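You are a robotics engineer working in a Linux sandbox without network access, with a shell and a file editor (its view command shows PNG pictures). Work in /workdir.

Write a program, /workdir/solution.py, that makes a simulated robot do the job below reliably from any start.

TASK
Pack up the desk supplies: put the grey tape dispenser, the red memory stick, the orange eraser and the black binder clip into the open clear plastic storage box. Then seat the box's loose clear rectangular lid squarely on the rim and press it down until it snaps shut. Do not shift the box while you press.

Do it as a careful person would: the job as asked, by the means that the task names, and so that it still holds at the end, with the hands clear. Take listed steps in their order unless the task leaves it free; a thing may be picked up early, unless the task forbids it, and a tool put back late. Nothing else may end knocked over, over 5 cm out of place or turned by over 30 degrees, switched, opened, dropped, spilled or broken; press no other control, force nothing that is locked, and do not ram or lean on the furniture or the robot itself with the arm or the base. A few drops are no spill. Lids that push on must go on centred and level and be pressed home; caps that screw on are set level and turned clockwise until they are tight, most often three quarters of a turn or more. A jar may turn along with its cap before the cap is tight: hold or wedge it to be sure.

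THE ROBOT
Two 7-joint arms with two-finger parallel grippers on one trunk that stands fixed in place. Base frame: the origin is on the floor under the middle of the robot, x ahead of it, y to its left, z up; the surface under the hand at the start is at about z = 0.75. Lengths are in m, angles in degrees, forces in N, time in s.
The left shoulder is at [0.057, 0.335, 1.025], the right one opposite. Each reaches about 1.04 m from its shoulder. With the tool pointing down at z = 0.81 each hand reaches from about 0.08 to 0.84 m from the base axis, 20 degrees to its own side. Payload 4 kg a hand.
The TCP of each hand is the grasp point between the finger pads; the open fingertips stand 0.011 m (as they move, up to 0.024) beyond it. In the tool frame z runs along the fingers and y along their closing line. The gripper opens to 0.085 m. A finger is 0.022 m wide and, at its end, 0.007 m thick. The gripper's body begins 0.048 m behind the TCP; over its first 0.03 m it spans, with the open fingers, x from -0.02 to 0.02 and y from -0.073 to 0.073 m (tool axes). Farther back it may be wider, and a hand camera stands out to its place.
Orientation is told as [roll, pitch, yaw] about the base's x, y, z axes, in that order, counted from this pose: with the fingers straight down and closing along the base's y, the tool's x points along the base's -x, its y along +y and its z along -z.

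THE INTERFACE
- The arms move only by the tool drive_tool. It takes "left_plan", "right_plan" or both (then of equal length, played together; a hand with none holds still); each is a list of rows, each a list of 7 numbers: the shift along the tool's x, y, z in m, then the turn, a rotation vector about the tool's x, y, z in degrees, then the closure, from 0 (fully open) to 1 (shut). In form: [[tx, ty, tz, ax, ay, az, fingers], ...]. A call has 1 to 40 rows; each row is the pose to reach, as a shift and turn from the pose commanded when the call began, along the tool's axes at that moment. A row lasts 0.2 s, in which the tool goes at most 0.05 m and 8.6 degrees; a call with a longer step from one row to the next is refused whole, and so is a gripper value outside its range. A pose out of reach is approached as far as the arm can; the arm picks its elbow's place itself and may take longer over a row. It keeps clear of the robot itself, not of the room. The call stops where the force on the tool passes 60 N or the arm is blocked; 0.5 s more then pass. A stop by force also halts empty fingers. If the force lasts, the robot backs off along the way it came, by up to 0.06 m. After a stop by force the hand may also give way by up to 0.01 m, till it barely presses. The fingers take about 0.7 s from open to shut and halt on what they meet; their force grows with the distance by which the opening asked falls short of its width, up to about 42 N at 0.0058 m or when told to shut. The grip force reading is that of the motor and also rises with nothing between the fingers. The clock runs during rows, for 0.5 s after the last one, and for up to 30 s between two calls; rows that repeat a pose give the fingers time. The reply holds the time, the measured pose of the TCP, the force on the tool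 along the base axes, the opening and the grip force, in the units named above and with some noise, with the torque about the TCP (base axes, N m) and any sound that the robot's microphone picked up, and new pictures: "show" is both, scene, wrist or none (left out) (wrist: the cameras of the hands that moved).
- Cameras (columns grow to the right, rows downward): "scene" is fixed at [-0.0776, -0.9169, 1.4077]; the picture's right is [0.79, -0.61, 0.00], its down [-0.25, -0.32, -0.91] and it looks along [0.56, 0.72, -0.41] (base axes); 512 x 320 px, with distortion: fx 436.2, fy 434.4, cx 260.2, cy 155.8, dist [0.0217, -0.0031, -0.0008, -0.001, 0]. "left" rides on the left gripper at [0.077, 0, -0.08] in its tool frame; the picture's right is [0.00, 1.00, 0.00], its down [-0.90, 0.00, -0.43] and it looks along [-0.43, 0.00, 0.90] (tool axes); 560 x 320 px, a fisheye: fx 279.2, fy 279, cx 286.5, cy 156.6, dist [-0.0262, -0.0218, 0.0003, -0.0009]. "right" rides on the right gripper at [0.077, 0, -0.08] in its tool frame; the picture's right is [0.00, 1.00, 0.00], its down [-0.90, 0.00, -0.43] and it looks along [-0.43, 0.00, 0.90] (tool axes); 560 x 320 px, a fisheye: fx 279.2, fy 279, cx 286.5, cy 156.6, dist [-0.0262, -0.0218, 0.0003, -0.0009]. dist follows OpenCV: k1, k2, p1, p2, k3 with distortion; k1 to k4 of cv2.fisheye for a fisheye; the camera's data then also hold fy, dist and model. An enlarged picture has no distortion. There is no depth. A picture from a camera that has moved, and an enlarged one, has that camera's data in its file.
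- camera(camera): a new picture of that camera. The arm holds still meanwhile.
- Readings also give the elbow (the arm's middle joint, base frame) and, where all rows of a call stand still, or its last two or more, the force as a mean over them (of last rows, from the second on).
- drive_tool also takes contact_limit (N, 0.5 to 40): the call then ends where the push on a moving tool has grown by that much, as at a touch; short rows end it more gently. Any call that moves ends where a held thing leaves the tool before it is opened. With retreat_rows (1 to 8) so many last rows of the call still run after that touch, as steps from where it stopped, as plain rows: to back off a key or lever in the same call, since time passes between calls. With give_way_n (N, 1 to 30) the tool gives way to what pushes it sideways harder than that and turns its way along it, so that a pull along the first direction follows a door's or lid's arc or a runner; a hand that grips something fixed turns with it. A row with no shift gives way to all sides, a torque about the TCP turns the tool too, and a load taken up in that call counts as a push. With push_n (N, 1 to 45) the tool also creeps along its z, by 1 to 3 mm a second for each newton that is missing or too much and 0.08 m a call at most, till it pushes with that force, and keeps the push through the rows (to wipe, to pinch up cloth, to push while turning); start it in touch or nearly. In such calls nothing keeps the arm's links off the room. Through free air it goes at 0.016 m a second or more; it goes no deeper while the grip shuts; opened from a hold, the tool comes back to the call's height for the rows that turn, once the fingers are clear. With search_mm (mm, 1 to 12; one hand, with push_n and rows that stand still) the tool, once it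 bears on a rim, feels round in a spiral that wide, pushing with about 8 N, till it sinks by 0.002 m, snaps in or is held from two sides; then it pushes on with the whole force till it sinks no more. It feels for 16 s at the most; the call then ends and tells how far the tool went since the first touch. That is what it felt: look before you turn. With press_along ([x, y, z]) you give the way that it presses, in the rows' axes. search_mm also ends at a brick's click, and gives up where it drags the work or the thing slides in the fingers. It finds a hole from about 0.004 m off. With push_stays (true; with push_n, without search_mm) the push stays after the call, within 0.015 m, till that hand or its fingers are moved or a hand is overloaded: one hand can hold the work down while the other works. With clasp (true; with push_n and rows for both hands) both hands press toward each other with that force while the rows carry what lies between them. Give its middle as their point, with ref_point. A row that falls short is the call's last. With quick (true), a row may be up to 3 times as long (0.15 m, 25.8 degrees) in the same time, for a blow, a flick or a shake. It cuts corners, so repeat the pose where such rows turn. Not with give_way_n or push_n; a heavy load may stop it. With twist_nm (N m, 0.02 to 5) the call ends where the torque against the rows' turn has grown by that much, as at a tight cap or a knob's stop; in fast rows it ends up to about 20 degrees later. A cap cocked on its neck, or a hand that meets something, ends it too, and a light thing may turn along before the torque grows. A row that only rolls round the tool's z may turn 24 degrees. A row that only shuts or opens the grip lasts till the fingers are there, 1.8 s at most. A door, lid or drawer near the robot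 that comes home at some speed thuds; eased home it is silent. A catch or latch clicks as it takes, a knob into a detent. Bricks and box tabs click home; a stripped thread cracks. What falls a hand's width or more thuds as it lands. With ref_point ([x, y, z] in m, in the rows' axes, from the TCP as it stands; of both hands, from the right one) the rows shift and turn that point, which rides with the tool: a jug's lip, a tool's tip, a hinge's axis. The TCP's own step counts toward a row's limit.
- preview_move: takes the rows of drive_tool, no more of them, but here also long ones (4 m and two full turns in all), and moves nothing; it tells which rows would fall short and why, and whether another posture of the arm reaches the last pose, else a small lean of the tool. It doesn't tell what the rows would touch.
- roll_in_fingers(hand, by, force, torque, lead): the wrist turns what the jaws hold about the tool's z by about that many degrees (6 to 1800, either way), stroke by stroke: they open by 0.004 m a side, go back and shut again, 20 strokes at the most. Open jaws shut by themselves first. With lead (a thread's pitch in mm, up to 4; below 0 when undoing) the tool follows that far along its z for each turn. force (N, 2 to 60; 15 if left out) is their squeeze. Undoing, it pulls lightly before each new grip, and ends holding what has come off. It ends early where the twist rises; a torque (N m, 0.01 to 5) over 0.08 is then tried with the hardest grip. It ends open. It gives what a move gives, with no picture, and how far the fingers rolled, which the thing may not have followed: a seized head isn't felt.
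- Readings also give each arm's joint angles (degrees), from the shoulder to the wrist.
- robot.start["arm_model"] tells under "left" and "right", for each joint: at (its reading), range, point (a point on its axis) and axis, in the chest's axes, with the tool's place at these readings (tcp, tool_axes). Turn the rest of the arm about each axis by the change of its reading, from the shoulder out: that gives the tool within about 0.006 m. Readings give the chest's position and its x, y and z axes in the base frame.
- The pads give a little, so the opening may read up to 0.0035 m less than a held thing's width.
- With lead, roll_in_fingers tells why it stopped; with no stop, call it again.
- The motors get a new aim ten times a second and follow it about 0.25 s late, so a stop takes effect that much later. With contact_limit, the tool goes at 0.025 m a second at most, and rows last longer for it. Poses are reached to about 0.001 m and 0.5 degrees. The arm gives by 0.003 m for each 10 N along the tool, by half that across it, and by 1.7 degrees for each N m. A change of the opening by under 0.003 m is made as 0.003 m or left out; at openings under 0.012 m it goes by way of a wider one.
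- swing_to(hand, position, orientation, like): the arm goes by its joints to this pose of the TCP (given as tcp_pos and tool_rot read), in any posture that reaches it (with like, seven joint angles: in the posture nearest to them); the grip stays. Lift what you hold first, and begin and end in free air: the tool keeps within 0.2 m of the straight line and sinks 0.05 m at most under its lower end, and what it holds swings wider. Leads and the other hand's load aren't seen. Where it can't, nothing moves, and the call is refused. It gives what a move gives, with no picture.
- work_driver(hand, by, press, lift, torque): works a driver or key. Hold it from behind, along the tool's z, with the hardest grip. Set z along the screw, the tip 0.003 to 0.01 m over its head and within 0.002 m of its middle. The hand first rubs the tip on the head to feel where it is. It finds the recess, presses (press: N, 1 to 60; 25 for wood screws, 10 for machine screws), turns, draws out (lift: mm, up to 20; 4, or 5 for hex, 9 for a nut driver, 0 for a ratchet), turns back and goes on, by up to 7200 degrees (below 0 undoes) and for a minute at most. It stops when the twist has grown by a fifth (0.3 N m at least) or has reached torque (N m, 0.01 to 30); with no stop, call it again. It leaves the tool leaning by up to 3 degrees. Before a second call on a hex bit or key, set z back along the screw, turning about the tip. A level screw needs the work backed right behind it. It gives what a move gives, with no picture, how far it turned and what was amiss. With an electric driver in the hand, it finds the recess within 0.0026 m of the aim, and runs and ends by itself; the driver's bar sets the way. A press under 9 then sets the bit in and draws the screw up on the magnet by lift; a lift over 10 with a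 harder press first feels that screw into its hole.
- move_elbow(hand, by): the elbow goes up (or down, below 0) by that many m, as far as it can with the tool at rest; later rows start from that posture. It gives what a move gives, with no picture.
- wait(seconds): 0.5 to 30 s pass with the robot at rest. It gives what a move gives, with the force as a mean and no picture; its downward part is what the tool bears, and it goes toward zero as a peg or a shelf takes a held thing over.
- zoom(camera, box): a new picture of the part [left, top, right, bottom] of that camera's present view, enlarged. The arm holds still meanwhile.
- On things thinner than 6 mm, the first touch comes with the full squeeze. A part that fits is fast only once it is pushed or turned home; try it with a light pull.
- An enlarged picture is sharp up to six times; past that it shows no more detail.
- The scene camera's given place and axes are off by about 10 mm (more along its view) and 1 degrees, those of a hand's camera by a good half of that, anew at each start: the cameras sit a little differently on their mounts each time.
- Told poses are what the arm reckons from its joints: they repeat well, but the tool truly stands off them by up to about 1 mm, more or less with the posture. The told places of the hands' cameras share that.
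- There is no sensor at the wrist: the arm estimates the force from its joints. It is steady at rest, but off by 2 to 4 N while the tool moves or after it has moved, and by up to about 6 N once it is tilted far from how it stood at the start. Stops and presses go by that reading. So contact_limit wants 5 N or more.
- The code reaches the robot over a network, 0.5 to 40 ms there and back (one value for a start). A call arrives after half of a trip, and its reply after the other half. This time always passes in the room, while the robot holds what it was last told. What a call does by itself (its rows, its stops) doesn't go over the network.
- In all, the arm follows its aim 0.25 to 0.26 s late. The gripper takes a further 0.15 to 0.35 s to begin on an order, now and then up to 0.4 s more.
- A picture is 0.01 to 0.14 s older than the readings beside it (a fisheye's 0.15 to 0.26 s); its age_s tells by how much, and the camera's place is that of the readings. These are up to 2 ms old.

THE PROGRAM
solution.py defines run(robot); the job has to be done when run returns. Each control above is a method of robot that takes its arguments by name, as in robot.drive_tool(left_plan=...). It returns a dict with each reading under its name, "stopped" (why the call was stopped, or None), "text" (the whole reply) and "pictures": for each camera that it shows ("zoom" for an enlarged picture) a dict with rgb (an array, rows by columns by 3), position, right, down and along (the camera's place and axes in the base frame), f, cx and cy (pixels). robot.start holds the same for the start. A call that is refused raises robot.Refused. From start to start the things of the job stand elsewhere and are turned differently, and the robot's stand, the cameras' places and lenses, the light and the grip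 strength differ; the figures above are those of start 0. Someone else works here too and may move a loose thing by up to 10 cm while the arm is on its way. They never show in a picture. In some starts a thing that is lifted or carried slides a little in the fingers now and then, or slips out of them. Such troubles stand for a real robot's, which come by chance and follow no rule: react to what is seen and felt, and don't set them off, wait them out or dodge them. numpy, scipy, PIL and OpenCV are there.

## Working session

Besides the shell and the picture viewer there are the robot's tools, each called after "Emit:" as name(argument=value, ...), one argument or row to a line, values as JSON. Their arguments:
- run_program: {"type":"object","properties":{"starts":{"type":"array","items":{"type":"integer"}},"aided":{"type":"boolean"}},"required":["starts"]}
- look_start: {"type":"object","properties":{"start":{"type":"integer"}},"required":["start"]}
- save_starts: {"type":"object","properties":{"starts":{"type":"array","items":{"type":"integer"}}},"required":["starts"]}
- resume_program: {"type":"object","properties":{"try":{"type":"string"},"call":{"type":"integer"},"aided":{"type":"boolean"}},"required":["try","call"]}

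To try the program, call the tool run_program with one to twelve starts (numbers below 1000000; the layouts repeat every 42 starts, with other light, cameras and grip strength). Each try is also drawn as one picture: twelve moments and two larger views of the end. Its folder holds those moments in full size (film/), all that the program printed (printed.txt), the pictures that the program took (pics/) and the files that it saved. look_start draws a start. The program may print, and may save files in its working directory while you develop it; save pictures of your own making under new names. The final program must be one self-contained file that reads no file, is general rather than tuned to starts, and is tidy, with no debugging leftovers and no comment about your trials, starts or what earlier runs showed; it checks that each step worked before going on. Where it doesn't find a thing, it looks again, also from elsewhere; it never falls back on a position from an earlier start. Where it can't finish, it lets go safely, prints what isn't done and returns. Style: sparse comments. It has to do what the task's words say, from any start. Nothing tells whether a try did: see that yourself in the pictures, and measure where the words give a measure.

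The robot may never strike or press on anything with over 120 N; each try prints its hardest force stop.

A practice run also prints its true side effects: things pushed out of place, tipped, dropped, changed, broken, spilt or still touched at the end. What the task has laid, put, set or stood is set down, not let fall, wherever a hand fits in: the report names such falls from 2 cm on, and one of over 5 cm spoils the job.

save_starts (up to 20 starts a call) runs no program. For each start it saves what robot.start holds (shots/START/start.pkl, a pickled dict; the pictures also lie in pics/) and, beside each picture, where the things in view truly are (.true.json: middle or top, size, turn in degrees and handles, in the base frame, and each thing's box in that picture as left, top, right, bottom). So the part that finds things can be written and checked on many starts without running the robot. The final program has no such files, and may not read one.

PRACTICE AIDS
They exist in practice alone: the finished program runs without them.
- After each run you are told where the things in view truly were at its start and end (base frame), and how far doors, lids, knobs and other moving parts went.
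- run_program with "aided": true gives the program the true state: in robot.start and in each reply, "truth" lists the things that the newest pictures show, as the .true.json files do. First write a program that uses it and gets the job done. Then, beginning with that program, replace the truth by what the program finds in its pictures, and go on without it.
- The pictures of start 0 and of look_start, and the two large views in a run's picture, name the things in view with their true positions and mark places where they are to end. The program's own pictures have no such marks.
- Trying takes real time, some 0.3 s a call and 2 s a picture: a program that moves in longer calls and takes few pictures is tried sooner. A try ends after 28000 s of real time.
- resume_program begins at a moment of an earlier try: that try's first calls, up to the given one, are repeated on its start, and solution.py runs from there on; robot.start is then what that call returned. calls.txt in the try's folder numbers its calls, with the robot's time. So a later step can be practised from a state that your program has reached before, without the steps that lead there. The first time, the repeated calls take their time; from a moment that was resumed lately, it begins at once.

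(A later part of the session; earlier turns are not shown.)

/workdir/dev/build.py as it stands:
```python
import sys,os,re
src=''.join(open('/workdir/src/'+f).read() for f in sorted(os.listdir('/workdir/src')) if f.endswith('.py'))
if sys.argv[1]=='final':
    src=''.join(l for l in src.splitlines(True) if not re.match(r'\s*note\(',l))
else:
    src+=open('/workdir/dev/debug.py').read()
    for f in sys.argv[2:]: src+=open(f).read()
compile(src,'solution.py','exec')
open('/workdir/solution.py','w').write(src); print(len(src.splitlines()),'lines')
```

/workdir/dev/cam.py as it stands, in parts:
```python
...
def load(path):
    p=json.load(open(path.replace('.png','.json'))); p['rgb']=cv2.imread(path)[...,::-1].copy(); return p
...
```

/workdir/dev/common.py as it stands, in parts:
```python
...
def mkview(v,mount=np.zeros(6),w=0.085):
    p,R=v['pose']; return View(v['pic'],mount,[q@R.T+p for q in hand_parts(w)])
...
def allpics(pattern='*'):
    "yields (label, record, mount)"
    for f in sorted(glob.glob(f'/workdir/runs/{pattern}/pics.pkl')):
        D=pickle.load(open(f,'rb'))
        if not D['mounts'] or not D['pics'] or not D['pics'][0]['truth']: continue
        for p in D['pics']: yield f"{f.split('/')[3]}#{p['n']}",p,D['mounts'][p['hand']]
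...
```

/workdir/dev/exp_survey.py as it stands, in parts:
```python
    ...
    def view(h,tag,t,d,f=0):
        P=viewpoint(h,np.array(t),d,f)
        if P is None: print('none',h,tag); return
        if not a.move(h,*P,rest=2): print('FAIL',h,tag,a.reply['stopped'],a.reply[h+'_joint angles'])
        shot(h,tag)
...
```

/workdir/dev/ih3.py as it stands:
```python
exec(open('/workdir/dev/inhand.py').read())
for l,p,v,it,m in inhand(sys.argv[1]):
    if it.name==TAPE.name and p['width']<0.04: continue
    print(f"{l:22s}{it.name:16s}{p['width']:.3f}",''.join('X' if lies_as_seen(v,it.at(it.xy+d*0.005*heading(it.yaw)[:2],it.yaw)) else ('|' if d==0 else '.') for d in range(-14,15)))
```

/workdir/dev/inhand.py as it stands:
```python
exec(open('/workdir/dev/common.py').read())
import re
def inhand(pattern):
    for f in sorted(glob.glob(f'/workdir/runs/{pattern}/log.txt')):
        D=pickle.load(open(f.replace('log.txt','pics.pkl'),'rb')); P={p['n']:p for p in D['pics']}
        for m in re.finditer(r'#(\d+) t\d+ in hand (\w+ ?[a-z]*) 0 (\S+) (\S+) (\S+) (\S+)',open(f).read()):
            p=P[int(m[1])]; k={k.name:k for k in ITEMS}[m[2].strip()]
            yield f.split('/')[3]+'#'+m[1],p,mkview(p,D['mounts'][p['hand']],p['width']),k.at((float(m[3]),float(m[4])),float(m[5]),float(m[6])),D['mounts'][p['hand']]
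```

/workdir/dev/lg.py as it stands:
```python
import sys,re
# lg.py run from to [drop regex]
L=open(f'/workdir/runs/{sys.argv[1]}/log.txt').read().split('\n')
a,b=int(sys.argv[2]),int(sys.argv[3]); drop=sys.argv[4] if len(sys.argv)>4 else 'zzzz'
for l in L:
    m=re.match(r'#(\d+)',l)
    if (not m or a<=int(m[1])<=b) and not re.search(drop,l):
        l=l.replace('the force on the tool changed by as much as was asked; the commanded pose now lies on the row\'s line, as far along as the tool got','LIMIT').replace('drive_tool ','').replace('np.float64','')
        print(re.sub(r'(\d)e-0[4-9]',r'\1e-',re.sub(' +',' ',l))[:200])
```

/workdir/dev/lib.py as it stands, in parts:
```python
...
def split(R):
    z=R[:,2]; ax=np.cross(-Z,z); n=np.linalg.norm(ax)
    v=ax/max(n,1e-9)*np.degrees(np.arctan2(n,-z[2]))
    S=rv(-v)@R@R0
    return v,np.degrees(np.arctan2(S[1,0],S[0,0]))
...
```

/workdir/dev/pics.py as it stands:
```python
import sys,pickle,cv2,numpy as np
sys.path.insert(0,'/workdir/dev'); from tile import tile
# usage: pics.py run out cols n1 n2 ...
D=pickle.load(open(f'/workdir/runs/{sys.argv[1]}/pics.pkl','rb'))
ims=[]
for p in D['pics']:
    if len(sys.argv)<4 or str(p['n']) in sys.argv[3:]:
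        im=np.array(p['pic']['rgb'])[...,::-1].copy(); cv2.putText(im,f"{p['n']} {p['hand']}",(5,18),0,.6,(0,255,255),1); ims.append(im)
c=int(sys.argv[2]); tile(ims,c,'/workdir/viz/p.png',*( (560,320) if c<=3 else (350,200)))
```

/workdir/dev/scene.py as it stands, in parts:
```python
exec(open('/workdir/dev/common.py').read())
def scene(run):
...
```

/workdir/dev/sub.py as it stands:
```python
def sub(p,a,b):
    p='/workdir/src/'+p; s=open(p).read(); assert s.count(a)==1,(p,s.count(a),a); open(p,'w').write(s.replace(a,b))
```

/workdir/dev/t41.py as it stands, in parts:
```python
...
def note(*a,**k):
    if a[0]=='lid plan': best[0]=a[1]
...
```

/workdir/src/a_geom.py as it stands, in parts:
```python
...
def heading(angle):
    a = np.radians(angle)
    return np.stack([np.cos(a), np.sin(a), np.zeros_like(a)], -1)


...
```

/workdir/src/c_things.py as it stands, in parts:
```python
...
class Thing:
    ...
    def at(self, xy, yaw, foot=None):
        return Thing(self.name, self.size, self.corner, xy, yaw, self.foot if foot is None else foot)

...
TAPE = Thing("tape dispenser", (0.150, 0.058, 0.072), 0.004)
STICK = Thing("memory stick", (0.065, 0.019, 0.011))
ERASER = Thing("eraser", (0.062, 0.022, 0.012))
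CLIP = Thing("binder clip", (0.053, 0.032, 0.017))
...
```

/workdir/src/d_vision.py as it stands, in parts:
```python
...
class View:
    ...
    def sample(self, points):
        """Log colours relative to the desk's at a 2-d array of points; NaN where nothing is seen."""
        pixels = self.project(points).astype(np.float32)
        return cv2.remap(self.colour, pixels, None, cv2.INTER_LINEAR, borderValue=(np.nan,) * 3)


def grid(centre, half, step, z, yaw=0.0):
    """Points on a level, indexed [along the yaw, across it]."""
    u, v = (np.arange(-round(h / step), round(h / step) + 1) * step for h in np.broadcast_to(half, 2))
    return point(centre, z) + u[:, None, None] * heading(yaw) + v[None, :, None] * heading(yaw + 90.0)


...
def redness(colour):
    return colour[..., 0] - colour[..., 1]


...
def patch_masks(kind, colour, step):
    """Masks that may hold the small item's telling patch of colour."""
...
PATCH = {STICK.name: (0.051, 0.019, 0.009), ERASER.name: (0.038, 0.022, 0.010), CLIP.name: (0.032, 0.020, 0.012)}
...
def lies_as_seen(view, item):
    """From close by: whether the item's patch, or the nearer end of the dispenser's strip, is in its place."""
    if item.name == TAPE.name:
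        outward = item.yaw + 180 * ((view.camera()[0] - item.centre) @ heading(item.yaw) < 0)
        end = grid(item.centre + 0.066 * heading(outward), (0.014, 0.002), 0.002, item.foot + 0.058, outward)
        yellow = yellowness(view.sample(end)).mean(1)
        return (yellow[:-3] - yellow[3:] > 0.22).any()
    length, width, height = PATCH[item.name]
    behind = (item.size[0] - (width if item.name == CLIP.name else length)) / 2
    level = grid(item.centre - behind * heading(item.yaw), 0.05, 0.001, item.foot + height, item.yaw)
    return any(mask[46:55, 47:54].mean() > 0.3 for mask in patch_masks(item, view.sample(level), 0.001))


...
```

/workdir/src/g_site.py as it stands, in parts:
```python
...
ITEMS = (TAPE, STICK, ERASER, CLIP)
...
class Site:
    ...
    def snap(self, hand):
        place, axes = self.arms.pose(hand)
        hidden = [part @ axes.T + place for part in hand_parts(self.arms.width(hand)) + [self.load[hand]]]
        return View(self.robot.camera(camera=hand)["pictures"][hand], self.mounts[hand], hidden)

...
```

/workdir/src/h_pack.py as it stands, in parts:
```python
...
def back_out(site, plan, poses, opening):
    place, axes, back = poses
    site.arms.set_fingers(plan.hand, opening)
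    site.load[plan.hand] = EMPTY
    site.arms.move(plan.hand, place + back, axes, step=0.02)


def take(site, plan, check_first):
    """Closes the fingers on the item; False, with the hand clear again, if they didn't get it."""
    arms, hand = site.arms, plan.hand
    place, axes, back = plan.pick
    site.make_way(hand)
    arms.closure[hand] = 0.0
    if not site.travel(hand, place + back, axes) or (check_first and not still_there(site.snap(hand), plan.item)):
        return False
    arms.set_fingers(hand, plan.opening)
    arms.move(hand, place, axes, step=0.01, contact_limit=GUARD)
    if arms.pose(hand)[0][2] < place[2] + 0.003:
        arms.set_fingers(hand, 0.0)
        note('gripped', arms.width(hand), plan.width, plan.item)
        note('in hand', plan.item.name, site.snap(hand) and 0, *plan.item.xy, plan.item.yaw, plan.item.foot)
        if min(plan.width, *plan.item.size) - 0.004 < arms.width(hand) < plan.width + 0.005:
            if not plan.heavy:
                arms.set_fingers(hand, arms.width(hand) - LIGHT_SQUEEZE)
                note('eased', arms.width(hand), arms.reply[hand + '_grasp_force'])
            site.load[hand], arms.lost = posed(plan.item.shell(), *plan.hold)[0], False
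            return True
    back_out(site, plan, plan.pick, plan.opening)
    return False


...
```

```bash
cd /workdir; cat > dev/ih4.py <<'E'
exec(open('/workdir/dev/inhand.py').read())
np.set_printoptions(linewidth=220,precision=2,suppress=True,nanstr='  -')
for l,p,v,item,m in inhand(sys.argv[1]):
    if item.name in (TAPE.name,STICK.name): continue
    length, width, height = PATCH[item.name]
    behind = (item.size[0] - (width if item.name == CLIP.name else length)) / 2
    level = grid(item.centre - behind * heading(item.yaw), (0.04,0.004), 0.004, item.foot + (0.009 if item.name==CLIP.name else height), item.yaw)
    c=v.sample(level).mean(1)
    print(f"{l:18s}{item.name[:4]}", c[:,1] if item.name==CLIP.name else redness(c))
E
OMP_NUM_THREADS=1 python dev/ih4.py '043*' | sort -k2,2
```

```text
043_start32#84    eras [    -     -     -     -     -     -     -  0.54  0.57  0.57  0.55  0.56  0.54  0.58  0.56  0.01 -0.06 -0.06 -0.05 -0.04     -]
043_start41#86    eras [-0.06 -0.06 -0.06 -0.06 -0.06  0.17  0.33  0.28  0.23  0.2   0.14  0.07  0.02  0.03  0.12 -0.11 -0.14 -0.12 -0.11 -0.13 -0.12]
043_start92#84    eras [-0.01 -0.   -0.01 -0.01 -0.01 -0.04  0.52  0.48  0.47  0.44  0.42  0.44  0.43  0.47  0.5  -0.   -0.08 -0.06 -0.06 -0.06 -0.04]
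043_start92#96    eras [-0.01 -0.02 -0.01  0.   -0.03 -0.13  0.5   0.49  0.51  0.46  0.5   0.49  0.51  0.47  0.48  0.19 -0.06 -0.04 -0.04 -0.04 -0.03]
043_start99#98    eras [ 0.01  0.01  0.    0.    0.01 -0.05  0.54  0.52  0.52  0.46  0.42  0.35  0.21  0.14  0.12  0.03 -0.09 -0.09 -0.09 -0.09 -0.09]
043_start32#102   bind [-0.19 -0.25 -0.34 -0.39 -0.52 -1.58 -1.37 -1.33 -1.29 -1.3  -0.2  -0.66 -0.61 -0.56 -0.27 -0.32 -0.21 -0.06 -0.03 -0.02 -0.01]
043_start41#104   bind [-0.2  -0.21 -0.24 -0.28 -0.32 -0.42 -0.73 -1.37 -1.35 -1.16 -1.26 -1.26 -1.24 -0.56 -0.36 -0.34 -0.35 -0.45 -0.39 -0.03 -0.03]
043_start41#119   bind [-0.04 -0.05 -0.12 -0.16 -0.21 -0.42 -0.75 -1.15 -1.7  -2.07 -2.3  -2.15 -1.34 -0.99 -0.87 -0.69 -0.71 -0.74 -0.73 -0.33 -0.27]
043_start72#148   bind [-0.13 -0.16 -0.19 -0.26 -0.29 -0.41 -0.46 -1.66 -1.86 -1.91 -1.91 -1.31 -1.21 -0.89 -0.7  -0.57 -0.44 -0.38 -0.43 -0.61 -0.68]
043_start92#115   bind [-0.11 -0.15 -0.22 -0.29 -0.42 -0.87 -1.44 -1.34 -1.22 -1.17 -1.19 -1.19 -1.18 -0.52 -0.47 -0.46 -0.55 -0.5  -0.09 -0.04 -0.03]
043_start99#116   bind [-0.16 -0.19 -0.23 -0.24 -0.29 -0.53 -1.58 -1.5  -1.45 -1.27 -1.29 -1.35 -1.28 -0.83 -0.68 -0.7  -0.7  -0.94 -0.71 -0.25 -0.22]
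043_start99#135   bind [-0.18 -0.26 -0.37 -0.43 -0.49 -0.67 -1.42 -1.33 -1.19 -1.18 -1.07 -1.13 -0.97 -0.49 -0.35 -0.29 -0.43 -0.55 -0.11 -0.09 -0.03]
043_start103#86   eras [-0.01 -0.   -0.01 -0.01 -0.01  0.27  0.31  0.3   0.25  0.22  0.2   0.19  0.18  0.21  0.25 -0.07 -0.08 -0.08 -0.07 -0.07 -0.09]
043_start72#130   eras [-0.05 -0.06 -0.06 -0.06 -0.06  0.16  0.27  0.27  0.24  0.23  0.2   0.15  0.11  0.1   0.19 -0.08 -0.08 -0.07 -0.07 -0.07 -0.07]
043_start103#118  bind [-0.08 -0.12 -0.19 -0.28 -0.36 -0.52 -1.57 -1.45 -1.41 -1.58 -1.66 -1.66 -1.7  -0.82 -0.78 -0.69 -0.73 -0.84 -0.85 -0.48 -0.45]
043_start103#100  eras [-0.   -0.01 -0.01 -0.01 -0.01  0.26  0.44  0.44  0.41  0.41  0.37  0.37  0.36  0.38  0.43 -0.05 -0.06 -0.07 -0.08 -0.07 -0.07]
```

```bash
cd /workdir; cat > /tmp/e1.py <<'E'
from sub import sub
sub('d_vision.py','''    level = grid(item.centre - behind * heading(item.yaw), 0.05, 0.001, item.foot + height, item.yaw)
    return any(mask[46:55, 47:54].mean() > 0.3 for mask in patch_masks(item, view.sample(level), 0.001))
''','''    middle = grid(item.centre - behind * heading(item.yaw), (0.006, 0.002), 0.002, item.foot + height, item.yaw)
    colour = view.sample(middle).mean(1)
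    return (colour[:, 1] < -0.9 if item.name == CLIP.name else redness(colour) > 0.13).any()
''')
sub('h_pack.py','''        note('in hand', plan.item.name, site.snap(hand) and 0, *plan.item.xy, plan.item.yaw, plan.item.foot)
        if min(plan.width, *plan.item.size) - 0.004 < arms.width(hand) < plan.width + 0.005:
''','''        caught = min(plan.width, *plan.item.size) - 0.004 < arms.width(hand) < plan.width + 0.005
        if caught and (not check_first or lies_as_seen(site.snap(hand), plan.item)):
            note('in hand', plan.item.name, 0, *plan.item.xy, plan.item.yaw, plan.item.foot, check_first)
''')
sub('h_pack.py','''    back_out(site, plan, plan.pick, plan.opening)
    return False
''','''        note('NOT TAKEN', plan.item.name, caught, *plan.item.xy, plan.item.yaw, plan.item.foot)
    back_out(site, plan, plan.pick, plan.opening)
    return False
''')
E
PYTHONPATH=dev python /tmp/e1.py; OMP_NUM_THREADS=1 python dev/ih3.py '043*'; cat dev/t41.py
```

```text
043_start103#35       tape dispenser  0.058 ............XXXXX............
043_start103#68       memory stick    0.019 ........XXXXXXXXXXXXX........
043_start103#86       eraser          0.022 .........XXXXXXXXXX..........
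043_start103#100      eraser          0.022 .........XXXXXXXXXX..........
043_start103#118      binder clip     0.032 .........XXXXXXXX............
043_start32#35        tape dispenser  0.058 ............XXXXX............
043_start32#66        memory stick    0.019 .......XXXXXXXXXXXXXX........
043_start32#84        eraser          0.062 ..........XXXXXXXXXX.........
043_start32#102       binder clip     0.032 ........XXXXXX|.......XXXXXXX
043_start41#35        tape dispenser  0.058 ............XXXXX............
043_start41#67        memory stick    0.019 ........XXXXXXXXXXXXX........
043_start41#86        eraser          0.022 .........XXXXXX...X..........
043_start41#104       binder clip     0.032 ..........XXXXXXX............
043_start41#119       binder clip     0.032 ..........XXXXXXXXX..........
043_start72#35        tape dispenser  0.058 ............XXXXX............
043_start72#67        memory stick    0.000 ..............|..............
043_start72#81        memory stick    0.019 ........XXXXXXXXXXXXX........
043_start72#130       eraser          0.022 .........XXXXXXXXXX..........
043_start72#148       binder clip     0.032 ...........XXXXXXXX...X......
043_start92#35        tape dispenser  0.059 ...........XXXXXX............
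043_start92#52        memory stick    0.019 ........XXXXXXXXXXXXXX.......
043_start92#67        memory stick    0.019 .......XXXXXXXXXXXXXX........
043_start92#84        eraser          0.022 .........XXXXXXXXXXX.........
043_start92#96        eraser          0.022 ..........XXXXXXXXXX.........
043_start92#115       binder clip     0.032 .........XXXXXXXX............
043_start99#35        tape dispenser  0.058 ............XXXXXX...........
043_start99#66        memory stick    0.019 .......XXXXXXXXXXXXXX........
043_start99#81        memory stick    0.019 ........XXXXXXXXXXXXX........
043_start99#98        eraser          0.022 ..........XXXXXXXX...........
043_start99#116       binder clip     0.032 .........XXXXXXXXXXXX........
043_start99#135       binder clip     0.033 ..........XXXXXXX............
exec(open('/workdir/dev/scene.py').read())
best=[0]
def note(*a,**k):
    if a[0]=='lid plan': best[0]=a[1]
def rehearse(box,lid,cl,fe):
    txt=f'{box.xy} {box.yaw%180:4.0f}:'; t0=time.time()
    for k in range(7):
        st=plan_lid(lid,box,cl,fe,[])
        if st is None: txt+=f' NONE'; break
        txt+=f' [{best[0]*1e3:.0f}]'
        if st[1] is None:
            sh=st[0].centre-lid.centre; sh/=np.ceil(np.linalg.norm(sh)/LONGEST_SLIDE); t=best_slide(lid,sh,[box]+cl); lid=lid.at(lid.xy+sh[:2],lid.yaw)
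            txt+=f'drag{t.hand[0]}{t.margin*1e3:.0f}{lid.xy.round(2)}'
        else:
            lid=st[0]; txt+=f'{"seat" if lid.foot>0.8 else lid.xy.round(2)} y{lid.yaw%180:.0f} s{st[1][0][0]:.0f}{"F" if st[1][0][1] else ""} {st[1][1]["left"]:.0f}/{st[1][1]["right"]:.0f}'
        if lid.foot>0.8: break
    return txt+f' {time.time()-t0:.0f}s'
if len(sys.argv)>2: DIAGONAL_COST=float(sys.argv[2])
for r in sorted(sum((glob.glob(f'/workdir/runs/{p}*') for p in sys.argv[1].split(',')),[])):
    r=r.split('/')[-1]; print(r[-2:],rehearse(*scene(r)),flush=True)
```

```bash
cd /workdir; cat > /tmp/e1.py <<'E'
from sub import sub
sub('d_vision.py','''    length, width, height = PATCH[item.name]
    behind = (item.size[0] - (width if item.name == CLIP.name else length)) / 2
''','''    length, _, height = PATCH[item.name]
    behind = (item.size[0] - (0.012 if item.name == CLIP.name else length)) / 2
''')
E
PYTHONPATH=dev python /tmp/e1.py; OMP_NUM_THREADS=1 python dev/ih3.py '043*' | grep clip; sed -i 's/"F" if st\[1\]\[0\]\[1\]/"F" if st[1][0].facing/' dev/t41.py; OMP_NUM_THREADS=1 python dev/t41.py 042,043; python dev/build.py dev
```

```text
043_start103#118      binder clip     0.032 ..........XXXXXXXX...........
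043_start32#102       binder clip     0.032 .........XXXXXX........XXXXXX
043_start41#104       binder clip     0.032 ...........XXXXXXX...........
043_start41#119       binder clip     0.032 ...........XXXXXXXX..........
043_start72#148       binder clip     0.032 ............XXXXXXX...X.X....
043_start92#115       binder clip     0.032 ..........XXXXXXXX...........
043_start99#116       binder clip     0.032 ..........XXXXXXXXXXXX.......
043_start99#135       binder clip     0.033 ..........XXXXXXXX...........
30 [ 0.669 -0.179]    5: [8][0.67 0.15] y150 s0F 24/33 [20]seat y5 s90 12/21 8s
32 [ 0.676 -0.025]   81: [13]dragl14[0.77 0.27] [14]dragl40[0.67 0.32] [20]seat y81 s0 15/30 6s
41 [ 0.84  -0.111]   42: [-9]dragl16[0.76 0.18] [-8]dragl40[0.66 0.2 ] [-2]seat y42 s35F 33/30 9s
03 [ 0.801 -0.068]  130: [1]dragl28[0.73 0.23] [7][0.6  0.23] y135 s0 0/30 [19]seat y130 s90 42/9 8s
32 [ 0.676 -0.025]   81: [13]dragl14[0.77 0.27] [14]dragl40[0.67 0.32] [20]seat y81 s0 15/30 6s
41 [ 0.84  -0.111]   42: [-9]dragl16[0.76 0.18] [-8]dragl38[0.65 0.2 ] [-2]seat y42 s35F 33/24 9s
72 [ 0.669 -0.179]    5: [8][0.67 0.15] y150 s0F 24/33 [20]seat y5 s90 12/21 7s
92 [ 0.833 -0.086]   86: [-18]seat y86 s0 27/33 3s
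99 [ 0.84  -0.139]   68: [3]dragl22[0.83 0.18] [8][0.75 0.12] y45 s0 27/39 [20]seat y68 s0 42/24 9s
1706 lines
```

Emit:
run_program(
  starts=[83,134,74,114,125,69,70,71],
  aided=true,
)

```text
start 83: the program ran to its end; ended at 420 s after 191 calls; force stops 0; side effects: none; picture: runs/046_start83/film.png
truly, at the start (base frame, m): tape dispenser middle [0.664, -0.358, 0.786], turned 172.0 degrees; storage box middle [0.84, -0.111, 0.801], turned -138.0 degrees; memory stick middle [0.677, 0.106, 0.755], turned 163.0 degrees; eraser middle [0.614, -0.102, 0.756], turned 112.0 degrees; binder clip middle [0.718, 0.213, 0.758], turned 105.0 degrees
truly, at the end (base frame, m): tape dispenser middle [0.798, -0.099, 0.79], turned -139.0 degrees; storage box middle [0.84, -0.108, 0.801], turned -139.0 degrees; memory stick middle [0.921, -0.075, 0.759], turned 121.0 degrees; eraser middle [0.858, -0.132, 0.76], turned -50.0 degrees; binder clip middle [0.9, -0.095, 0.766], turned 45.0 degrees
truly, parts that move: stapler arm turns from -22 (shut) to 0 (open) degrees: -22 at the start, -22 to -22 on the way, -22 at the end; clip box lid turns from 0 (shut) to 150 (open) degrees: -0 at the start, -0 to -0 on the way, -0 at the end; clear report folder cover flap turns from 0 (shut) to 180 (open) degrees: -0 at the start, -0 to -0 on the way, -0 at the end
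The box is packed and shut.
calls 191 pics 52 cpu 34

start 134: the program ran to its end; ended at 412 s after 180 calls; force stops 0; side effects: none; picture: runs/046_start134/film.png
truly, at the start (base frame, m): tape dispenser middle [0.542, -0.356, 0.786], turned -161.0 degrees; storage box middle [0.833, -0.086, 0.801], turned 86.0 degrees; memory stick middle [0.539, 0.275, 0.755], turned -128.0 degrees; eraser middle [0.651, -0.04, 0.756], turned -168.0 degrees; binder clip middle [0.558, 0.179, 0.758], turned -3.0 degrees
truly, at the end (base frame, m): tape dispenser middle [0.854, -0.106, 0.79], turned 85.0 degrees; storage box middle [0.83, -0.087, 0.801], turned 86.0 degrees; memory stick middle [0.804, -0.014, 0.759], turned -179.0 degrees; eraser middle [0.802, -0.085, 0.76], turned 82.0 degrees; binder clip middle [0.799, -0.103, 0.774], turned 82.0 degrees
truly, parts that move: stapler arm turns from -22 (shut) to 0 (open) degrees: -22 at the start, -22 to -22 on the way, -22 at the end; clip box lid turns from 0 (shut) to 150 (open) degrees: -0 at the start, -0 to -0 on the way, -0 at the end; clear report folder cover flap turns from 0 (shut) to 180 (open) degrees: -0 at the start, -0 to -0 on the way, -0 at the end; left cable flap turns from 0 (shut) to 100 (open) degrees: -0 at the start, -0 to -0 on the way, -0 at the end
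The box is packed and shut.
calls 180 pics 41 cpu 29

start 74: the program ran to its end; ended at 428 s after 194 calls; force stops 0; side effects: none; picture: runs/046_start74/film.png
truly, at the start (base frame, m): tape dispenser middle [0.729, -0.435, 0.786], turned 35.0 degrees; storage box middle [0.676, -0.025, 0.801], turned 81.0 degrees; memory stick middle [0.579, 0.19, 0.755], turned -171.0 degrees; eraser middle [0.591, -0.219, 0.756], turned -27.0 degrees; binder clip middle [0.584, 0.27, 0.758], turned 114.0 degrees
truly, at the end (base frame, m): tape dispenser middle [0.639, -0.042, 0.79], turned 82.0 degrees; storage box middle [0.678, -0.025, 0.801], turned 81.0 degrees; memory stick middle [0.716, 0.033, 0.759], turned -104.0 degrees; eraser middle [0.71, -0.064, 0.76], turned 81.0 degrees; binder clip middle [0.709, -0.032, 0.772], turned 70.0 degrees
truly, parts that move: stapler arm turns from -22 (shut) to 0 (open) degrees: -22 at the start, -22 to -22 on the way, -22 at the end; clip box lid turns from 0 (shut) to 150 (open) degrees: -0 at the start, -0 to -0 on the way, -0 at the end; clear report folder cover flap turns from 0 (shut) to 180 (open) degrees: -0 at the start, -0 to -0 on the way, -0 at the end
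The box is packed and shut.
calls 194 pics 44 cpu 27

start 114: the program ran to its end; ended at 381 s after 168 calls; force stops 0; side effects: none; picture: runs/046_start114/film.png
truly, at the start (base frame, m): tape dispenser middle [0.676, -0.45, 0.786], turned 118.0 degrees; storage box middle [0.669, -0.179, 0.801], turned 5.0 degrees; memory stick middle [0.615, 0.058, 0.755], turned -177.0 degrees; eraser middle [0.512, -0.415, 0.756], turned 114.0 degrees; binder clip middle [0.594, 0.227, 0.758], turned -99.0 degrees
truly, at the end (base frame, m): tape dispenser middle [0.651, -0.219, 0.79], turned 4.0 degrees; storage box middle [0.669, -0.182, 0.801], turned 5.0 degrees; memory stick middle [0.746, -0.155, 0.759], turned -88.0 degrees; eraser middle [0.666, -0.15, 0.76], turned -175.0 degrees; binder clip middle [0.719, -0.153, 0.762], turned -170.0 degrees; box lid middle [0.669, -0.182, 0.851], turned 5.0 degrees
truly, parts that move: stapler arm turns from -22 (shut) to 0 (open) degrees: -22 at the start, -22 to -22 on the way, -22 at the end; clip box lid turns from 0 (shut) to 150 (open) degrees: -0 at the start, -0 to -0 on the way, -0 at the end; clear report folder cover flap turns from 0 (shut) to 180 (open) degrees: -0 at the start, -0 to -0 on the way, -0 at the end; display book cover flap turns from 0 (shut) to 180 (open) degrees: -0 at the start, -0 to -0 on the way, -0 at the end; left cable flap turns from 0 (shut) to 100 (open) degrees: -0 at the start, -0 to -0 on the way, -0 at the end
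The box is packed and shut.
calls 168 pics 44 cpu 31

start 125: the program ran to its end; ended at 457 s after 210 calls; force stops 0; side effects: none; picture: runs/046_start125/film.png
truly, at the start (base frame, m): tape dispenser middle [0.664, -0.358, 0.786], turned 172.0 degrees; storage box middle [0.84, -0.111, 0.801], turned -138.0 degrees; memory stick middle [0.677, 0.106, 0.755], turned 163.0 degrees; eraser middle [0.614, -0.102, 0.756], turned 112.0 degrees; binder clip middle [0.718, 0.213, 0.758], turned 105.0 degrees
truly, at the end (base frame, m): tape dispenser middle [0.794, -0.099, 0.79], turned -139.0 degrees; storage box middle [0.837, -0.111, 0.801], turned -138.0 degrees; memory stick middle [0.886, -0.112, 0.759], turned 161.0 degrees; eraser middle [0.859, -0.132, 0.76], turned -40.0 degrees; binder clip middle [0.834, -0.156, 0.762], turned 60.0 degrees
truly, parts that move: stapler arm turns from -22 (shut) to 0 (open) degrees: -22 at the start, -22 to -22 on the way, -22 at the end; clip box lid turns from 0 (shut) to 150 (open) degrees: -0 at the start, -0 to -0 on the way, -0 at the end; clear report folder cover flap turns from 0 (shut) to 180 (open) degrees: -0 at the start, -0 to -0 on the way, -0 at the end
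The box is packed and shut.
calls 210 pics 48 cpu 32

start 69: the program ran to its end; ended at 403 s after 178 calls; force stops 0; side effects: none; picture: runs/046_start69/film.png
truly, at the start (base frame, m): tape dispenser middle [0.692, -0.273, 0.786], turned 124.0 degrees; storage box middle [0.807, -0.024, 0.801], turned 102.0 degrees; memory stick middle [0.511, 0.202, 0.755], turned 144.0 degrees; eraser middle [0.525, -0.245, 0.756], turned 88.0 degrees; binder clip middle [0.57, 0.407, 0.758], turned -79.0 degrees
truly, at the end (base frame, m): tape dispenser middle [0.837, -0.042, 0.79], turned -79.0 degrees; storage box middle [0.806, -0.024, 0.801], turned 102.0 degrees; memory stick middle [0.766, 0.04, 0.759], turned -178.0 degrees; eraser middle [0.778, -0.073, 0.76], turned 13.0 degrees; binder clip middle [0.77, -0.036, 0.762], turned -79.0 degrees; clear report folder cover flap middle [0.643, -0.626, 0.754], turned to -0.0 degrees (shut 0.0, open 180.0); report folder middle [0.643, -0.627, 0.753], turned 90.0 degrees
truly, parts that move: clear report folder cover flap turns from 0 (shut) to 180 (open) degrees: -0 at the start, -0 to -0 on the way, -0 at the end; stapler arm turns from -22 (shut) to 0 (open) degrees: -22 at the start, -22 to -22 on the way, -22 at the end; clip box lid turns from 0 (shut) to 150 (open) degrees: -0 at the start, -0 to -0 on the way, -0 at the end; display book cover flap turns from 0 (shut) to 180 (open) degrees: -0 at the start, -0 to -0 on the way, -0 at the end
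The box is packed and shut.
calls 178 pics 49 cpu 38

start 70: the program ran to its end; ended at 548 s after 239 calls; force stops 0; side effects: none; picture: runs/046_start70/film.png
truly, at the start (base frame, m): tape dispenser middle [0.547, -0.467, 0.786], turned 127.0 degrees; storage box middle [0.711, -0.122, 0.801], turned -158.0 degrees; memory stick middle [0.623, 0.105, 0.755], turned -71.0 degrees; eraser middle [0.559, -0.344, 0.756], turned -102.0 degrees; binder clip middle [0.547, 0.126, 0.758], turned -50.0 degrees
truly, at the end (base frame, m): tape dispenser middle [0.678, -0.096, 0.79], turned 22.0 degrees; storage box middle [0.711, -0.122, 0.801], turned -158.0 degrees; memory stick middle [0.781, -0.123, 0.759], turned -84.0 degrees; eraser middle [0.708, -0.157, 0.76], turned 111.0 degrees; binder clip middle [0.76, -0.137, 0.767], turned -155.0 degrees
truly, parts that move: stapler arm turns from -22 (shut) to 0 (open) degrees: -22 at the start, -22 to -22 on the way, -22 at the end; clip box lid turns from 0 (shut) to 150 (open) degrees: -0 at the start, -0 to -0 on the way, -0 at the end; clear report folder cover flap turns from 0 (shut) to 180 (open) degrees: -0 at the start, -0 to -0 on the way, -0 at the end; display book cover flap turns from 0 (shut) to 180 (open) degrees: -0 at the start, -0 to -0 on the way, -0 at the end; left cable flap turns from 0 (shut) to 100 (open) degrees: -0 at the start, -0 to -0 on the way, -0 at the end
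The box is packed and shut.
calls 239 pics 56 cpu 39

start 71: the program ran to its end; ended at 371 s after 168 calls; force stops 0; side effects: none; picture: runs/046_start71/film.png
truly, at the start (base frame, m): tape dispenser middle [0.652, -0.303, 0.786], turned 20.0 degrees; storage box middle [0.79, -0.07, 0.801], turned -175.0 degrees; memory stick middle [0.561, 0.136, 0.755], turned -70.0 degrees; eraser middle [0.631, -0.186, 0.756], turned 73.0 degrees; binder clip middle [0.557, 0.345, 0.758], turned -42.0 degrees; box lid middle [0.82, 0.22, 0.755], turned -90.0 degrees
truly, at the end (base frame, m): tape dispenser middle [0.775, -0.111, 0.79], turned 4.0 degrees; storage box middle [0.787, -0.072, 0.801], turned -176.0 degrees; memory stick middle [0.779, -0.042, 0.759], turned -86.0 degrees; eraser middle [0.837, -0.038, 0.76], turned -88.0 degrees; binder clip middle [0.807, -0.04, 0.762], turned 9.0 degrees
truly, parts that move: stapler arm turns from -22 (shut) to 0 (open) degrees: -22 at the start, -22 to -22 on the way, -22 at the end; clip box lid turns from 0 (shut) to 150 (open) degrees: -0 at the start, -0 to -0 on the way, -0 at the end; clear report folder cover flap turns from 0 (shut) to 180 (open) degrees: -0 at the start, -0 to -0 on the way, -0 at the end; left cable flap turns from 0 (shut) to 100 (open) degrees: -0 at the start, -0 to -0 on the way, -0 at the end
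The box is packed and shut.
calls 168 pics 47 cpu 30
```

```bash
cd /workdir; grep -H "NOT TAKEN\|FINAL" runs/046*/log.txt | cut -c6-; python dev/odd.py 046 150 | cut -c1-220 | head -70
```

```text
046_start114/log.txt:#85 t184 NOT TAKEN eraser True 0.5120 -0.4146 114.7 0.7500
046_start114/log.txt:#999 t0 FINAL box lid [0.669, -0.182, 0.851] 5.0 0 [0.846, 0.856]
046_start114/log.txt:#999 t0 FINAL storage box [0.669, -0.182, 0.801] 5.0 0 [0.75, 0.852]
046_start125/log.txt:#999 t0 FINAL box lid [0.836, -0.111, 0.851] -138.0 0 [0.846, 0.856]
046_start125/log.txt:#999 t0 FINAL storage box [0.837, -0.111, 0.801] -138.0 0 [0.75, 0.852]
046_start134/log.txt:#999 t0 FINAL box lid [0.83, -0.087, 0.851] -94.0 0 [0.846, 0.856]
046_start134/log.txt:#999 t0 FINAL storage box [0.83, -0.087, 0.801] 86.0 0 [0.75, 0.852]
046_start69/log.txt:#99 t230 NOT TAKEN eraser False 0.6084 -0.2529 81.12 0.7500
046_start69/log.txt:#999 t0 FINAL box lid [0.805, -0.024, 0.851] -78.0 0 [0.846, 0.856]
046_start69/log.txt:#999 t0 FINAL storage box [0.806, -0.024, 0.801] 102.0 0 [0.75, 0.852]
046_start70/log.txt:#999 t0 FINAL box lid [0.711, -0.122, 0.85] -158.0 0 [0.845, 0.855]
046_start70/log.txt:#999 t0 FINAL storage box [0.711, -0.122, 0.801] -158.0 0 [0.75, 0.852]
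046_start71/log.txt:#999 t0 FINAL box lid [0.787, -0.072, 0.851] -176.0 0 [0.846, 0.856]
046_start71/log.txt:#999 t0 FINAL storage box [0.787, -0.072, 0.801] -176.0 0 [0.75, 0.852]
046_start74/log.txt:#999 t0 FINAL box lid [0.678, -0.025, 0.85] -99.0 0 [0.845, 0.855]
046_start74/log.txt:#999 t0 FINAL storage box [0.678, -0.025, 0.801] 81.0 0 [0.75, 0.852]
046_start83/log.txt:#999 t0 FINAL box lid [0.84, -0.108, 0.851] -138.0 0 [0.846, 0.856]
046_start83/log.txt:#999 t0 FINAL storage box [0.84, -0.108, 0.801] -139.0 0 [0.75, 0.852]
== 046_start69
#46 t102 plan memory stick left 0 -0.0057 0.0010 
#56 t127 put 0.0060 0.0187 [-2.3 1.6 9.4] <memory 0.540,-0.055,-180 err 1.5,0.2,0.0>
#88 t198 SAYS stopped in row 7 (right hand): the held thing left the tool; the commanded pose is now the measured one (r [0.528 -0.247 0.886] [0.5 0.6
#94 t207 plan eraser right 0 0.0023 0.0029 
#99 t230 gripped 0.0000 0.0220 <eraser 0.608,-0.253,81 err -37.6,55.1,-0.9>
  last lid:  FINAL box lid [0.805, -0.024, 0.851] -78.0 0 [0.846, 0.856]
== 046_start70

  last lid:  FINAL box lid [0.711, -0.122, 0.85] -158.0 0 [0.845, 0.855]
== 046_start71

  last lid: FINAL box lid [0.787, -0.072, 0.851] -176.0 0 [0.846, 0.856]
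== 046_start74
#39 t82 SAYS stopped in row 13 (right hand): LIMIT (r [0.673 -0.0464 0.797] [2.1 2.3 -5.3])
#39 t82 put 0.0065 0.0580 [2.1 2.3 -5.3] <tape d 0.672,-0.047,81 err -0.9,-0.6,-0.8>
#172 t378 square up [2.24 4.84 2.94 1.44] [-0.988 0.156 0]
#189 t417 square up [-1.26 -1.26 -1.36 -1.36] [0 0 0]
  last lid: 0 FINAL box lid [0.678, -0.025, 0.85] -99.0 0 [0.845, 0.855]
== 046_start83
#101 t207 plan binder clip left 0 -0.0110 0.0029 
#114 t249 close look binder clip <binder 0.572,-0.044,179 err -1.2,-0.5,-1.0> 0.5550
#131 t283 close look binder clip
#135 t288 close look binder clip
#137 t291 close look binder clip
  last lid:  FINAL box lid [0.84, -0.108, 0.851] -138.0 0 [0.846, 0.856]
== 046_start114
#39 t84 put 0.0058 0.0580 [-4.7 1.1 1.7] <tape d 0.646,-0.180,5 err -2.4,-0.4,-0.0>
  last lid: t0 FINAL box lid [0.669, -0.182, 0.851] 5.0 0 [0.846, 0.856]
== 046_start125
#39 t80 SAYS stopped in row 13 (right hand): LIMIT (r [0.823 -0.127 0.804] [1.3 -0.6 -4.7])
#39 t80 put 0.0086 0.0579 [1.3 -0.6 -4.7] <tape d 0.823,-0.128,-138 err 1.1,0.5,0.3>
#99 t202 plan binder clip left 0 -0.0005 0.0027 
#125 t261 put 0.0050 0.0320 [0.3 -2.4 7.9] <binder 0.834,-0.153,156 err -1.2,-0.3,-0.9>
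#164 t348 WRIST left [47 51 46 122 63 -8 -28]
#165 t350 WRIST left [44 49 40 120 64 -3 -30]
#188 t407 square up [1.45 5.45 6.45 3.05] [-1.41 0.0793 0]
#205 t445 square up [0.151 0.151 0.351 0.251] [0 0 0]
  last lid: FINAL box lid [0.836, -0.111, 0.851] -138.0 0 [0.846, 0.856]
== 046_start134
#39 t84 put 0.0043 0.0581 [-0.6 0.1 1.7] <tape d 0.847,-0.109,85 err -0.3,-3.0,0.0>
#46 t99 plan memory stick left 0 -0.0189 -0.0014 
#65 t156 WRIST right [78 54 44 115 35 -2 -88]
#66 t157 WRIST right [78 54 44 115 35 -2 -88]
#68 t159 WRIST right [78 54 44 115 35 -2 -88]
#108 t247 put 0.0050 0.0319 [0.1 0.7 4.5] <binder 0.790,-0.106,180 err -1.6,0.4,-2.0>
#158 t361 square up [3.41 6.81 7.01 4.21] [-1.06 -0.936 0]
#175 t400 square up [1.21 1.11 1.31 1.21] [0 0 0]
  last lid: 0 FINAL box lid [0.83, -0.087, 0.851] -94.0 0 [0.846, 0.856]
```

```bash
cd /workdir; python dev/lg.py 046_start114 76 100 | cut -c1-200; python dev/pics.py 046_start114 2 81 85 84 86 2>&1 | tail -1; python dev/lg.py 046_start83 120 140 | cut -c1-200
```

```text
#77 t165 outline right <storag 0.669,-0.182,5 err 0.3,0.4,-0.3> 0.9434
#79 t168 close look eraser <eraser 0.512,-0.415,115 err 0.0,0.4,0.7> 0.0912
#79 t168 plan eraser right 0 0.0141 0.0067 [0.21 -0.06 0.06 -0.01 0.01 -0.06 0.21 90.1 -2.73 -0.66 0.14 -0.01]
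#81 t175 pre-grasp <eraser 0.512,-0.415,115 err -0.3,0.0,0.8> 0.0599
#84 t184 gripped 0.0221 0.0220 <eraser 0.512,-0.415,115 err 1.0,0.4,0.7>
#85 t184 NOT TAKEN eraser True 0.5120 -0.4146 114.7 0.7500
#89 t191 close look eraser <eraser 0.511,-0.415,114 err -0.3,0.1,0.1> 0.0824
#89 t191 plan eraser right 90 0.0139 0.0123 [0.59 4.45 -0 0 0.17 -0.01 0.2 180 0.6 0.06 0.05 -0]
#93 t205 gripped 0.0619 0.0620 <eraser 0.511,-0.415,114 err -0.3,0.1,0.1>
#93 t205 in hand eraser 0 0.5107 -0.4149 114.1 0.7500 False
#94 t206 eased 0.0619 17.4
#95 t206 TRUE eraser [0.51, -0.416, 0.883] 114 tilt 0 [0.877, 0.889]
#96 t208 TRUE eraser [0.666, -0.151, 0.882] -176 tilt 0 [0.876, 0.888]
#97 t211 moved? <storag 0.670,-0.185,5 err 1.0,-2.8,-0.3> 0.2547 0.0000 0.0034
#98 t211 TRUE eraser [0.665, -0.15, 0.762] -176 tilt 1 [0.756, 0.768]
#98 t217 put 0.0020 0.0619 [-1.6 -0.2 0.8] <eraser 0.666,-0.151,-175 err 0.6,-0.6,0.7>

#121 t265 gripped 0.0319 0.0320 <binder 0.571,-0.045,-179 err -1.7,0.3,0.3>
#122 t265 in hand binder clip 0 0.5713 -0.0447 181.3 0.7500 True
#123 t266 eased 0.0319 24.3
#124 t266 TRUE binder clip [0.562, -0.045, 0.886] 91 tilt 0 [0.877, 0.894]
#125 t268 TRUE binder clip [0.899, -0.098, 0.898] 46 tilt 32 [0.882, 0.914]
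#126 t271 moved? <storag 0.838,-0.108,41 err -0.5,1.3,0.2> 0.0566 0.0000 0.0000
#127 t271 TRUE binder clip [0.898, -0.096, 0.775] 45 tilt 32 [0.759, 0.791]
#127 t276 put -0.0000 0.0319 [0.9 0.1 0.8] <binder 0.897,-0.095,135 err -1.2,0.7,0.3>
#128 t276 TRUE binder clip [0.899, -0.095, 0.766] 45 tilt 25 [0.75, 0.783]
#131 t283 close look binder clip
#135 t288 close look binder clip
#137 t291 close look binder clip
```

View /workdir/viz/p.png

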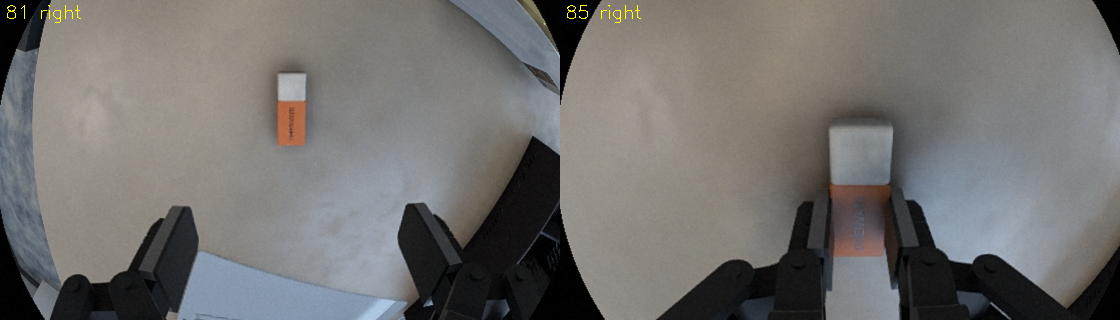

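```bash
cd /workdir; cat > /tmp/e1.py <<'E'
from sub import sub
sub('d_vision.py','''    middle = grid(item.centre - behind * heading(item.yaw), (0.006, 0.002), 0.002, item.foot + height, item.yaw)
    colour = view.sample(middle).mean(1)
    return (colour[:, 1] < -0.9 if item.name == CLIP.name else redness(colour) > 0.13).any()
''','''    colour = view.sample(grid(item.centre - behind * heading(item.yaw), 0.007, 0.001, item.foot + height, item.yaw))
    return (colour[..., 1] < -0.9 if item.name == CLIP.name else redness(colour) > 0.13).mean() > 0.12
''')
E
PYTHONPATH=dev python /tmp/e1.py
cat > dev/inhand.py <<'E'
exec(open('/workdir/dev/common.py').read())
import re
def inhand(pattern):
    for f in sorted(glob.glob(f'/workdir/runs/{pattern}/log.txt')):
        D=pickle.load(open(f.replace('log.txt','pics.pkl'),'rb')); P={p['n']:p for p in D['pics']}
        for m in re.finditer(r'#(\d+) t\d+ (?:in hand|NOT TAKEN) (\w+ ?[a-z]*) (?:0|True) (\S+) (\S+) (\S+) (\S+)',open(f).read()):
            if int(m[1]) not in P: continue
            p=P[int(m[1])]; k={k.name:k for k in ITEMS}[m[2].strip()]
            yield f.split('/')[3]+'#'+m[1],p,mkview(p,D['mounts'][p['hand']],p['width']),k.at((float(m[3]),float(m[4])),float(m[5]),float(m[6])),D['mounts'][p['hand']]
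E
OMP_NUM_THREADS=1 python dev/ih3.py '04[36]*' | sort -k2,2 | awk '{print $2,$NF}' | sort | uniq -c
```

```text
      1 binder ............XXXXXXX..........
      1 binder ............XXXXXXXX..XX.....
      3 binder ...........XXXXXXX...........
      2 binder ...........XXXXXXXX..........
      1 binder ...........XXXXXXXXXXXX......
      5 binder ..........XXXXXXXX...........
      1 binder ..........XXXXXXXX.......XXXX
      1 binder ..........XXXXXXXXX..........
      1 binder ..........XXXXXXXXXXX........
      1 binder .........XXXXXX........XXXXXX
      3 eraser ...........XXXXXXXXX.........
      1 eraser ..........XXXXXXXXX..........
      4 eraser ..........XXXXXXXXXX.........
      1 eraser .........XXXXXXX.XX..........
      5 eraser .........XXXXXXXXXX..........
      2 eraser .........XXXXXXXXXXX.........
      1 eraser .........XXXXX|XXXX..........
      1 memory ..............|..............
      9 memory ........XXXXXXXXXXXXX........
      2 memory ........XXXXXXXXXXXXXX.......
      7 memory .......XXXXXXXXXXXXXX........
      8 tape ............XXXXX............
      2 tape ............XXXXXX...........
      1 tape ...........XXXXX.............
      2 tape ...........XXXXXX............
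      1 tape XXX.........XXXXX............
```

```bash
cd /workdir; cat > dev/ih5.py <<'E'
exec(open('/workdir/dev/inhand.py').read())
np.set_printoptions(linewidth=220,precision=2,suppress=True,nanstr='  -')
for l,p,v,item,m in inhand('04[36]*'):
    if item.name!=ERASER.name: continue
    c=v.sample(grid(item.centre - 0.012 * heading(item.yaw), (0.008,0.01), 0.002, item.foot + 0.01, item.yaw))
    r=redness(c); print(l,[(round(float((r>t).mean()),2)) for t in (0.05,0.08,0.1,0.13)])
    if '114#85' in l: print(r)
E
OMP_NUM_THREADS=1 python dev/ih5.py
```

```text
043_start103#86 [0.73, 0.72, 0.71, 0.66]
043_start103#100 [0.9, 0.9, 0.9, 0.9]
043_start32#84 [1.0, 1.0, 1.0, 1.0]
043_start41#86 [0.64, 0.56, 0.53, 0.44]
043_start72#130 [0.8, 0.8, 0.76, 0.7]
043_start92#84 [0.82, 0.82, 0.82, 0.82]
043_start92#96 [0.82, 0.82, 0.82, 0.82]
043_start99#98 [0.82, 0.81, 0.81, 0.81]
046_start114#85 [0.49, 0.38, 0.25, 0.12]
[[    -     -  0.09  0.1   0.1  -0.    0.01  0.15  0.15  0.16     -]
 [    -     -  0.08  0.09  0.08  0.03  0.03  0.12  0.14  0.1      -]
 [    -     -  0.06  0.05  0.05 -0.02 -0.09  0.08  0.1   0.1      -]
 [    -     -  0.05  0.04  0.03 -0.09 -0.05  0.11  0.11  0.09     -]
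 [    -     -  0.04  0.05  0.05 -0.05 -0.03  0.08  0.1   0.1      -]
 [    -     -  0.06  0.03  0.07 -0.05 -0.03  0.09  0.1   0.09     -]
 [    -     -  0.05  0.06  0.07 -0.08 -0.07  0.12  0.11  0.12     -]
 [    -     -  0.1   0.1   0.11 -0.02  0.09  0.13  0.13  0.14     -]
 [    -     -  0.15  0.13  0.19  0.05  0.02  0.18  0.15  0.13     -]]
046_start125#85 [0.76, 0.76, 0.76, 0.76]
046_start134#84 [1.0, 1.0, 0.99, 0.98]
046_start69#86 [1.0, 1.0, 1.0, 1.0]
046_start69#111 [0.85, 0.85, 0.85, 0.85]
046_start70#85 [0.8, 0.8, 0.8, 0.8]
046_start71#95 [0.73, 0.73, 0.73, 0.73]
046_start74#85 [1.0, 1.0, 1.0, 1.0]
046_start83#85 [0.79, 0.79, 0.77, 0.75]
```

```bash
cd /workdir; sed -i 's/else redness(colour) > 0.13).mean() > 0.12/else redness(colour) > 0.08).mean() > 0.12/' src/d_vision.py; OMP_NUM_THREADS=1 python dev/ih3.py '04[36]*' | sort -k2,2 | awk '{print $2,$NF}' | sort | uniq -c | grep -v "tape\|binder"; python dev/build.py final; awk 'length>124' solution.py; python -m pyflakes solution.py 2>&1 | head; grep -n "note(" solution.py
```

```text
      3 eraser ...........XXXXXXXXX.........
      4 eraser ..........XXXXXXXXXX.........
      6 eraser .........XXXXXXXXXX..........
      3 eraser .........XXXXXXXXXXX.........
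      1 eraser ........XXXXXXXXXXX..........
      1 memory ..............|..............
      9 memory ........XXXXXXXXXXXXX........
      2 memory ........XXXXXXXXXXXXXX.......
      6 memory .......XXXXXXXXXXXXXX........
      1 memory .......XXXXXXXXXXXXXXX.......
1621 lines
python3.13: No module named pyflakes
```

```bash
cd /workdir; for f in $(grep -l "left the tool" runs/*/log.txt); do n=$(grep -n "left the tool" $f | head -1 | cut -d: -f1); echo "$f: $(head -$n $f | grep ' plan ' | tail -1 | cut -c1-40) || $(sed -n "$((n-1))p" $f | cut -c1-110)"; done
```

```text
runs/022_start0/log.txt: #73 t156 plan memory stick right True 0. || #80 t172    TRUE memory stick [0.321, 0.187, 0.526] -6 tilt 34 [0.504, 0.548]
runs/023_start4/log.txt: #121 t286 plan binder clip left False -0 || #142 t343    TRUE binder clip [0.381, 0.013, 0.775] -176 tilt 98 [0.748, 0.803]
runs/024_start0/log.txt:  || #36 t61    TRUE tape dispenser [0.551, -0.267, 0.786] 54 tilt 0 [0.75, 0.822]
runs/025_start4/log.txt: #29 t58 plan tape dispenser right 0 0.01 || #48 t98    TRUE tape dispenser [0.763, -0.051, 0.79] 42 tilt 0 [0.754, 0.826]
runs/037_start19/log.txt: #88 t199 plan eraser right 0 0.0122 0.00 || #95 t215    TRUE eraser [0.617, -0.079, 0.756] 1.0000 tilt 0 [0.75, 0.762]
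runs/037_start21/log.txt: #41 t76 plan tape dispenser right 0 0.01 || #47 t88    TRUE tape dispenser [0.636, -0.425, 0.786] -10 tilt 0 [0.75, 0.822]
runs/038_start46/log.txt: #29 t58 plan tape dispenser right 0 0.01 || #35 t71    TRUE tape dispenser [0.68, -0.375, 0.786] -34 tilt 0 [0.75, 0.822]
runs/039_start54/log.txt: #29 t61 plan tape dispenser right 0 0.01 || #48 t104    TRUE storage box [0.755, -0.055, 0.801] 29 tilt 0 [0.75, 0.852]
runs/039_start57/log.txt: #88 t203 plan eraser right 0 0.0126 0.00 || #95 t220    TRUE eraser [0.606, -0.23, 0.756] -51 tilt 0 [0.75, 0.762]
runs/039_start63/log.txt: #29 t60 plan tape dispenser right 0 0.01 || #34 t72 gripped 0.0581 0.0580 <tape d 0.632,-0.425,-8 err -0.9,-0.0,1.0>
runs/042_start41/log.txt: #96 t206 plan eraser right 0 0.0098 0.00 || #103 t224    TRUE eraser [0.618, -0.102, 0.756] 88 tilt 0 [0.75, 0.762]
runs/043_start103/log.txt: #80 t181 plan eraser right 0 0.0113 0.00 || #88 t197    TRUE eraser [0.429, -0.065, 0.757] 74 tilt 2 [0.751, 0.763]
runs/043_start92/log.txt: #78 t167 plan eraser right 0 0.0066 0.00 || #86 t183    TRUE eraser [0.637, -0.056, 0.756] -166 tilt 0 [0.75, 0.762]
runs/046_start69/log.txt: #80 t177 plan eraser right 90 0.0009 0.0 || #88 t196    TRUE eraser [0.608, -0.254, 0.756] 81 tilt 180 [0.75, 0.762]
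```

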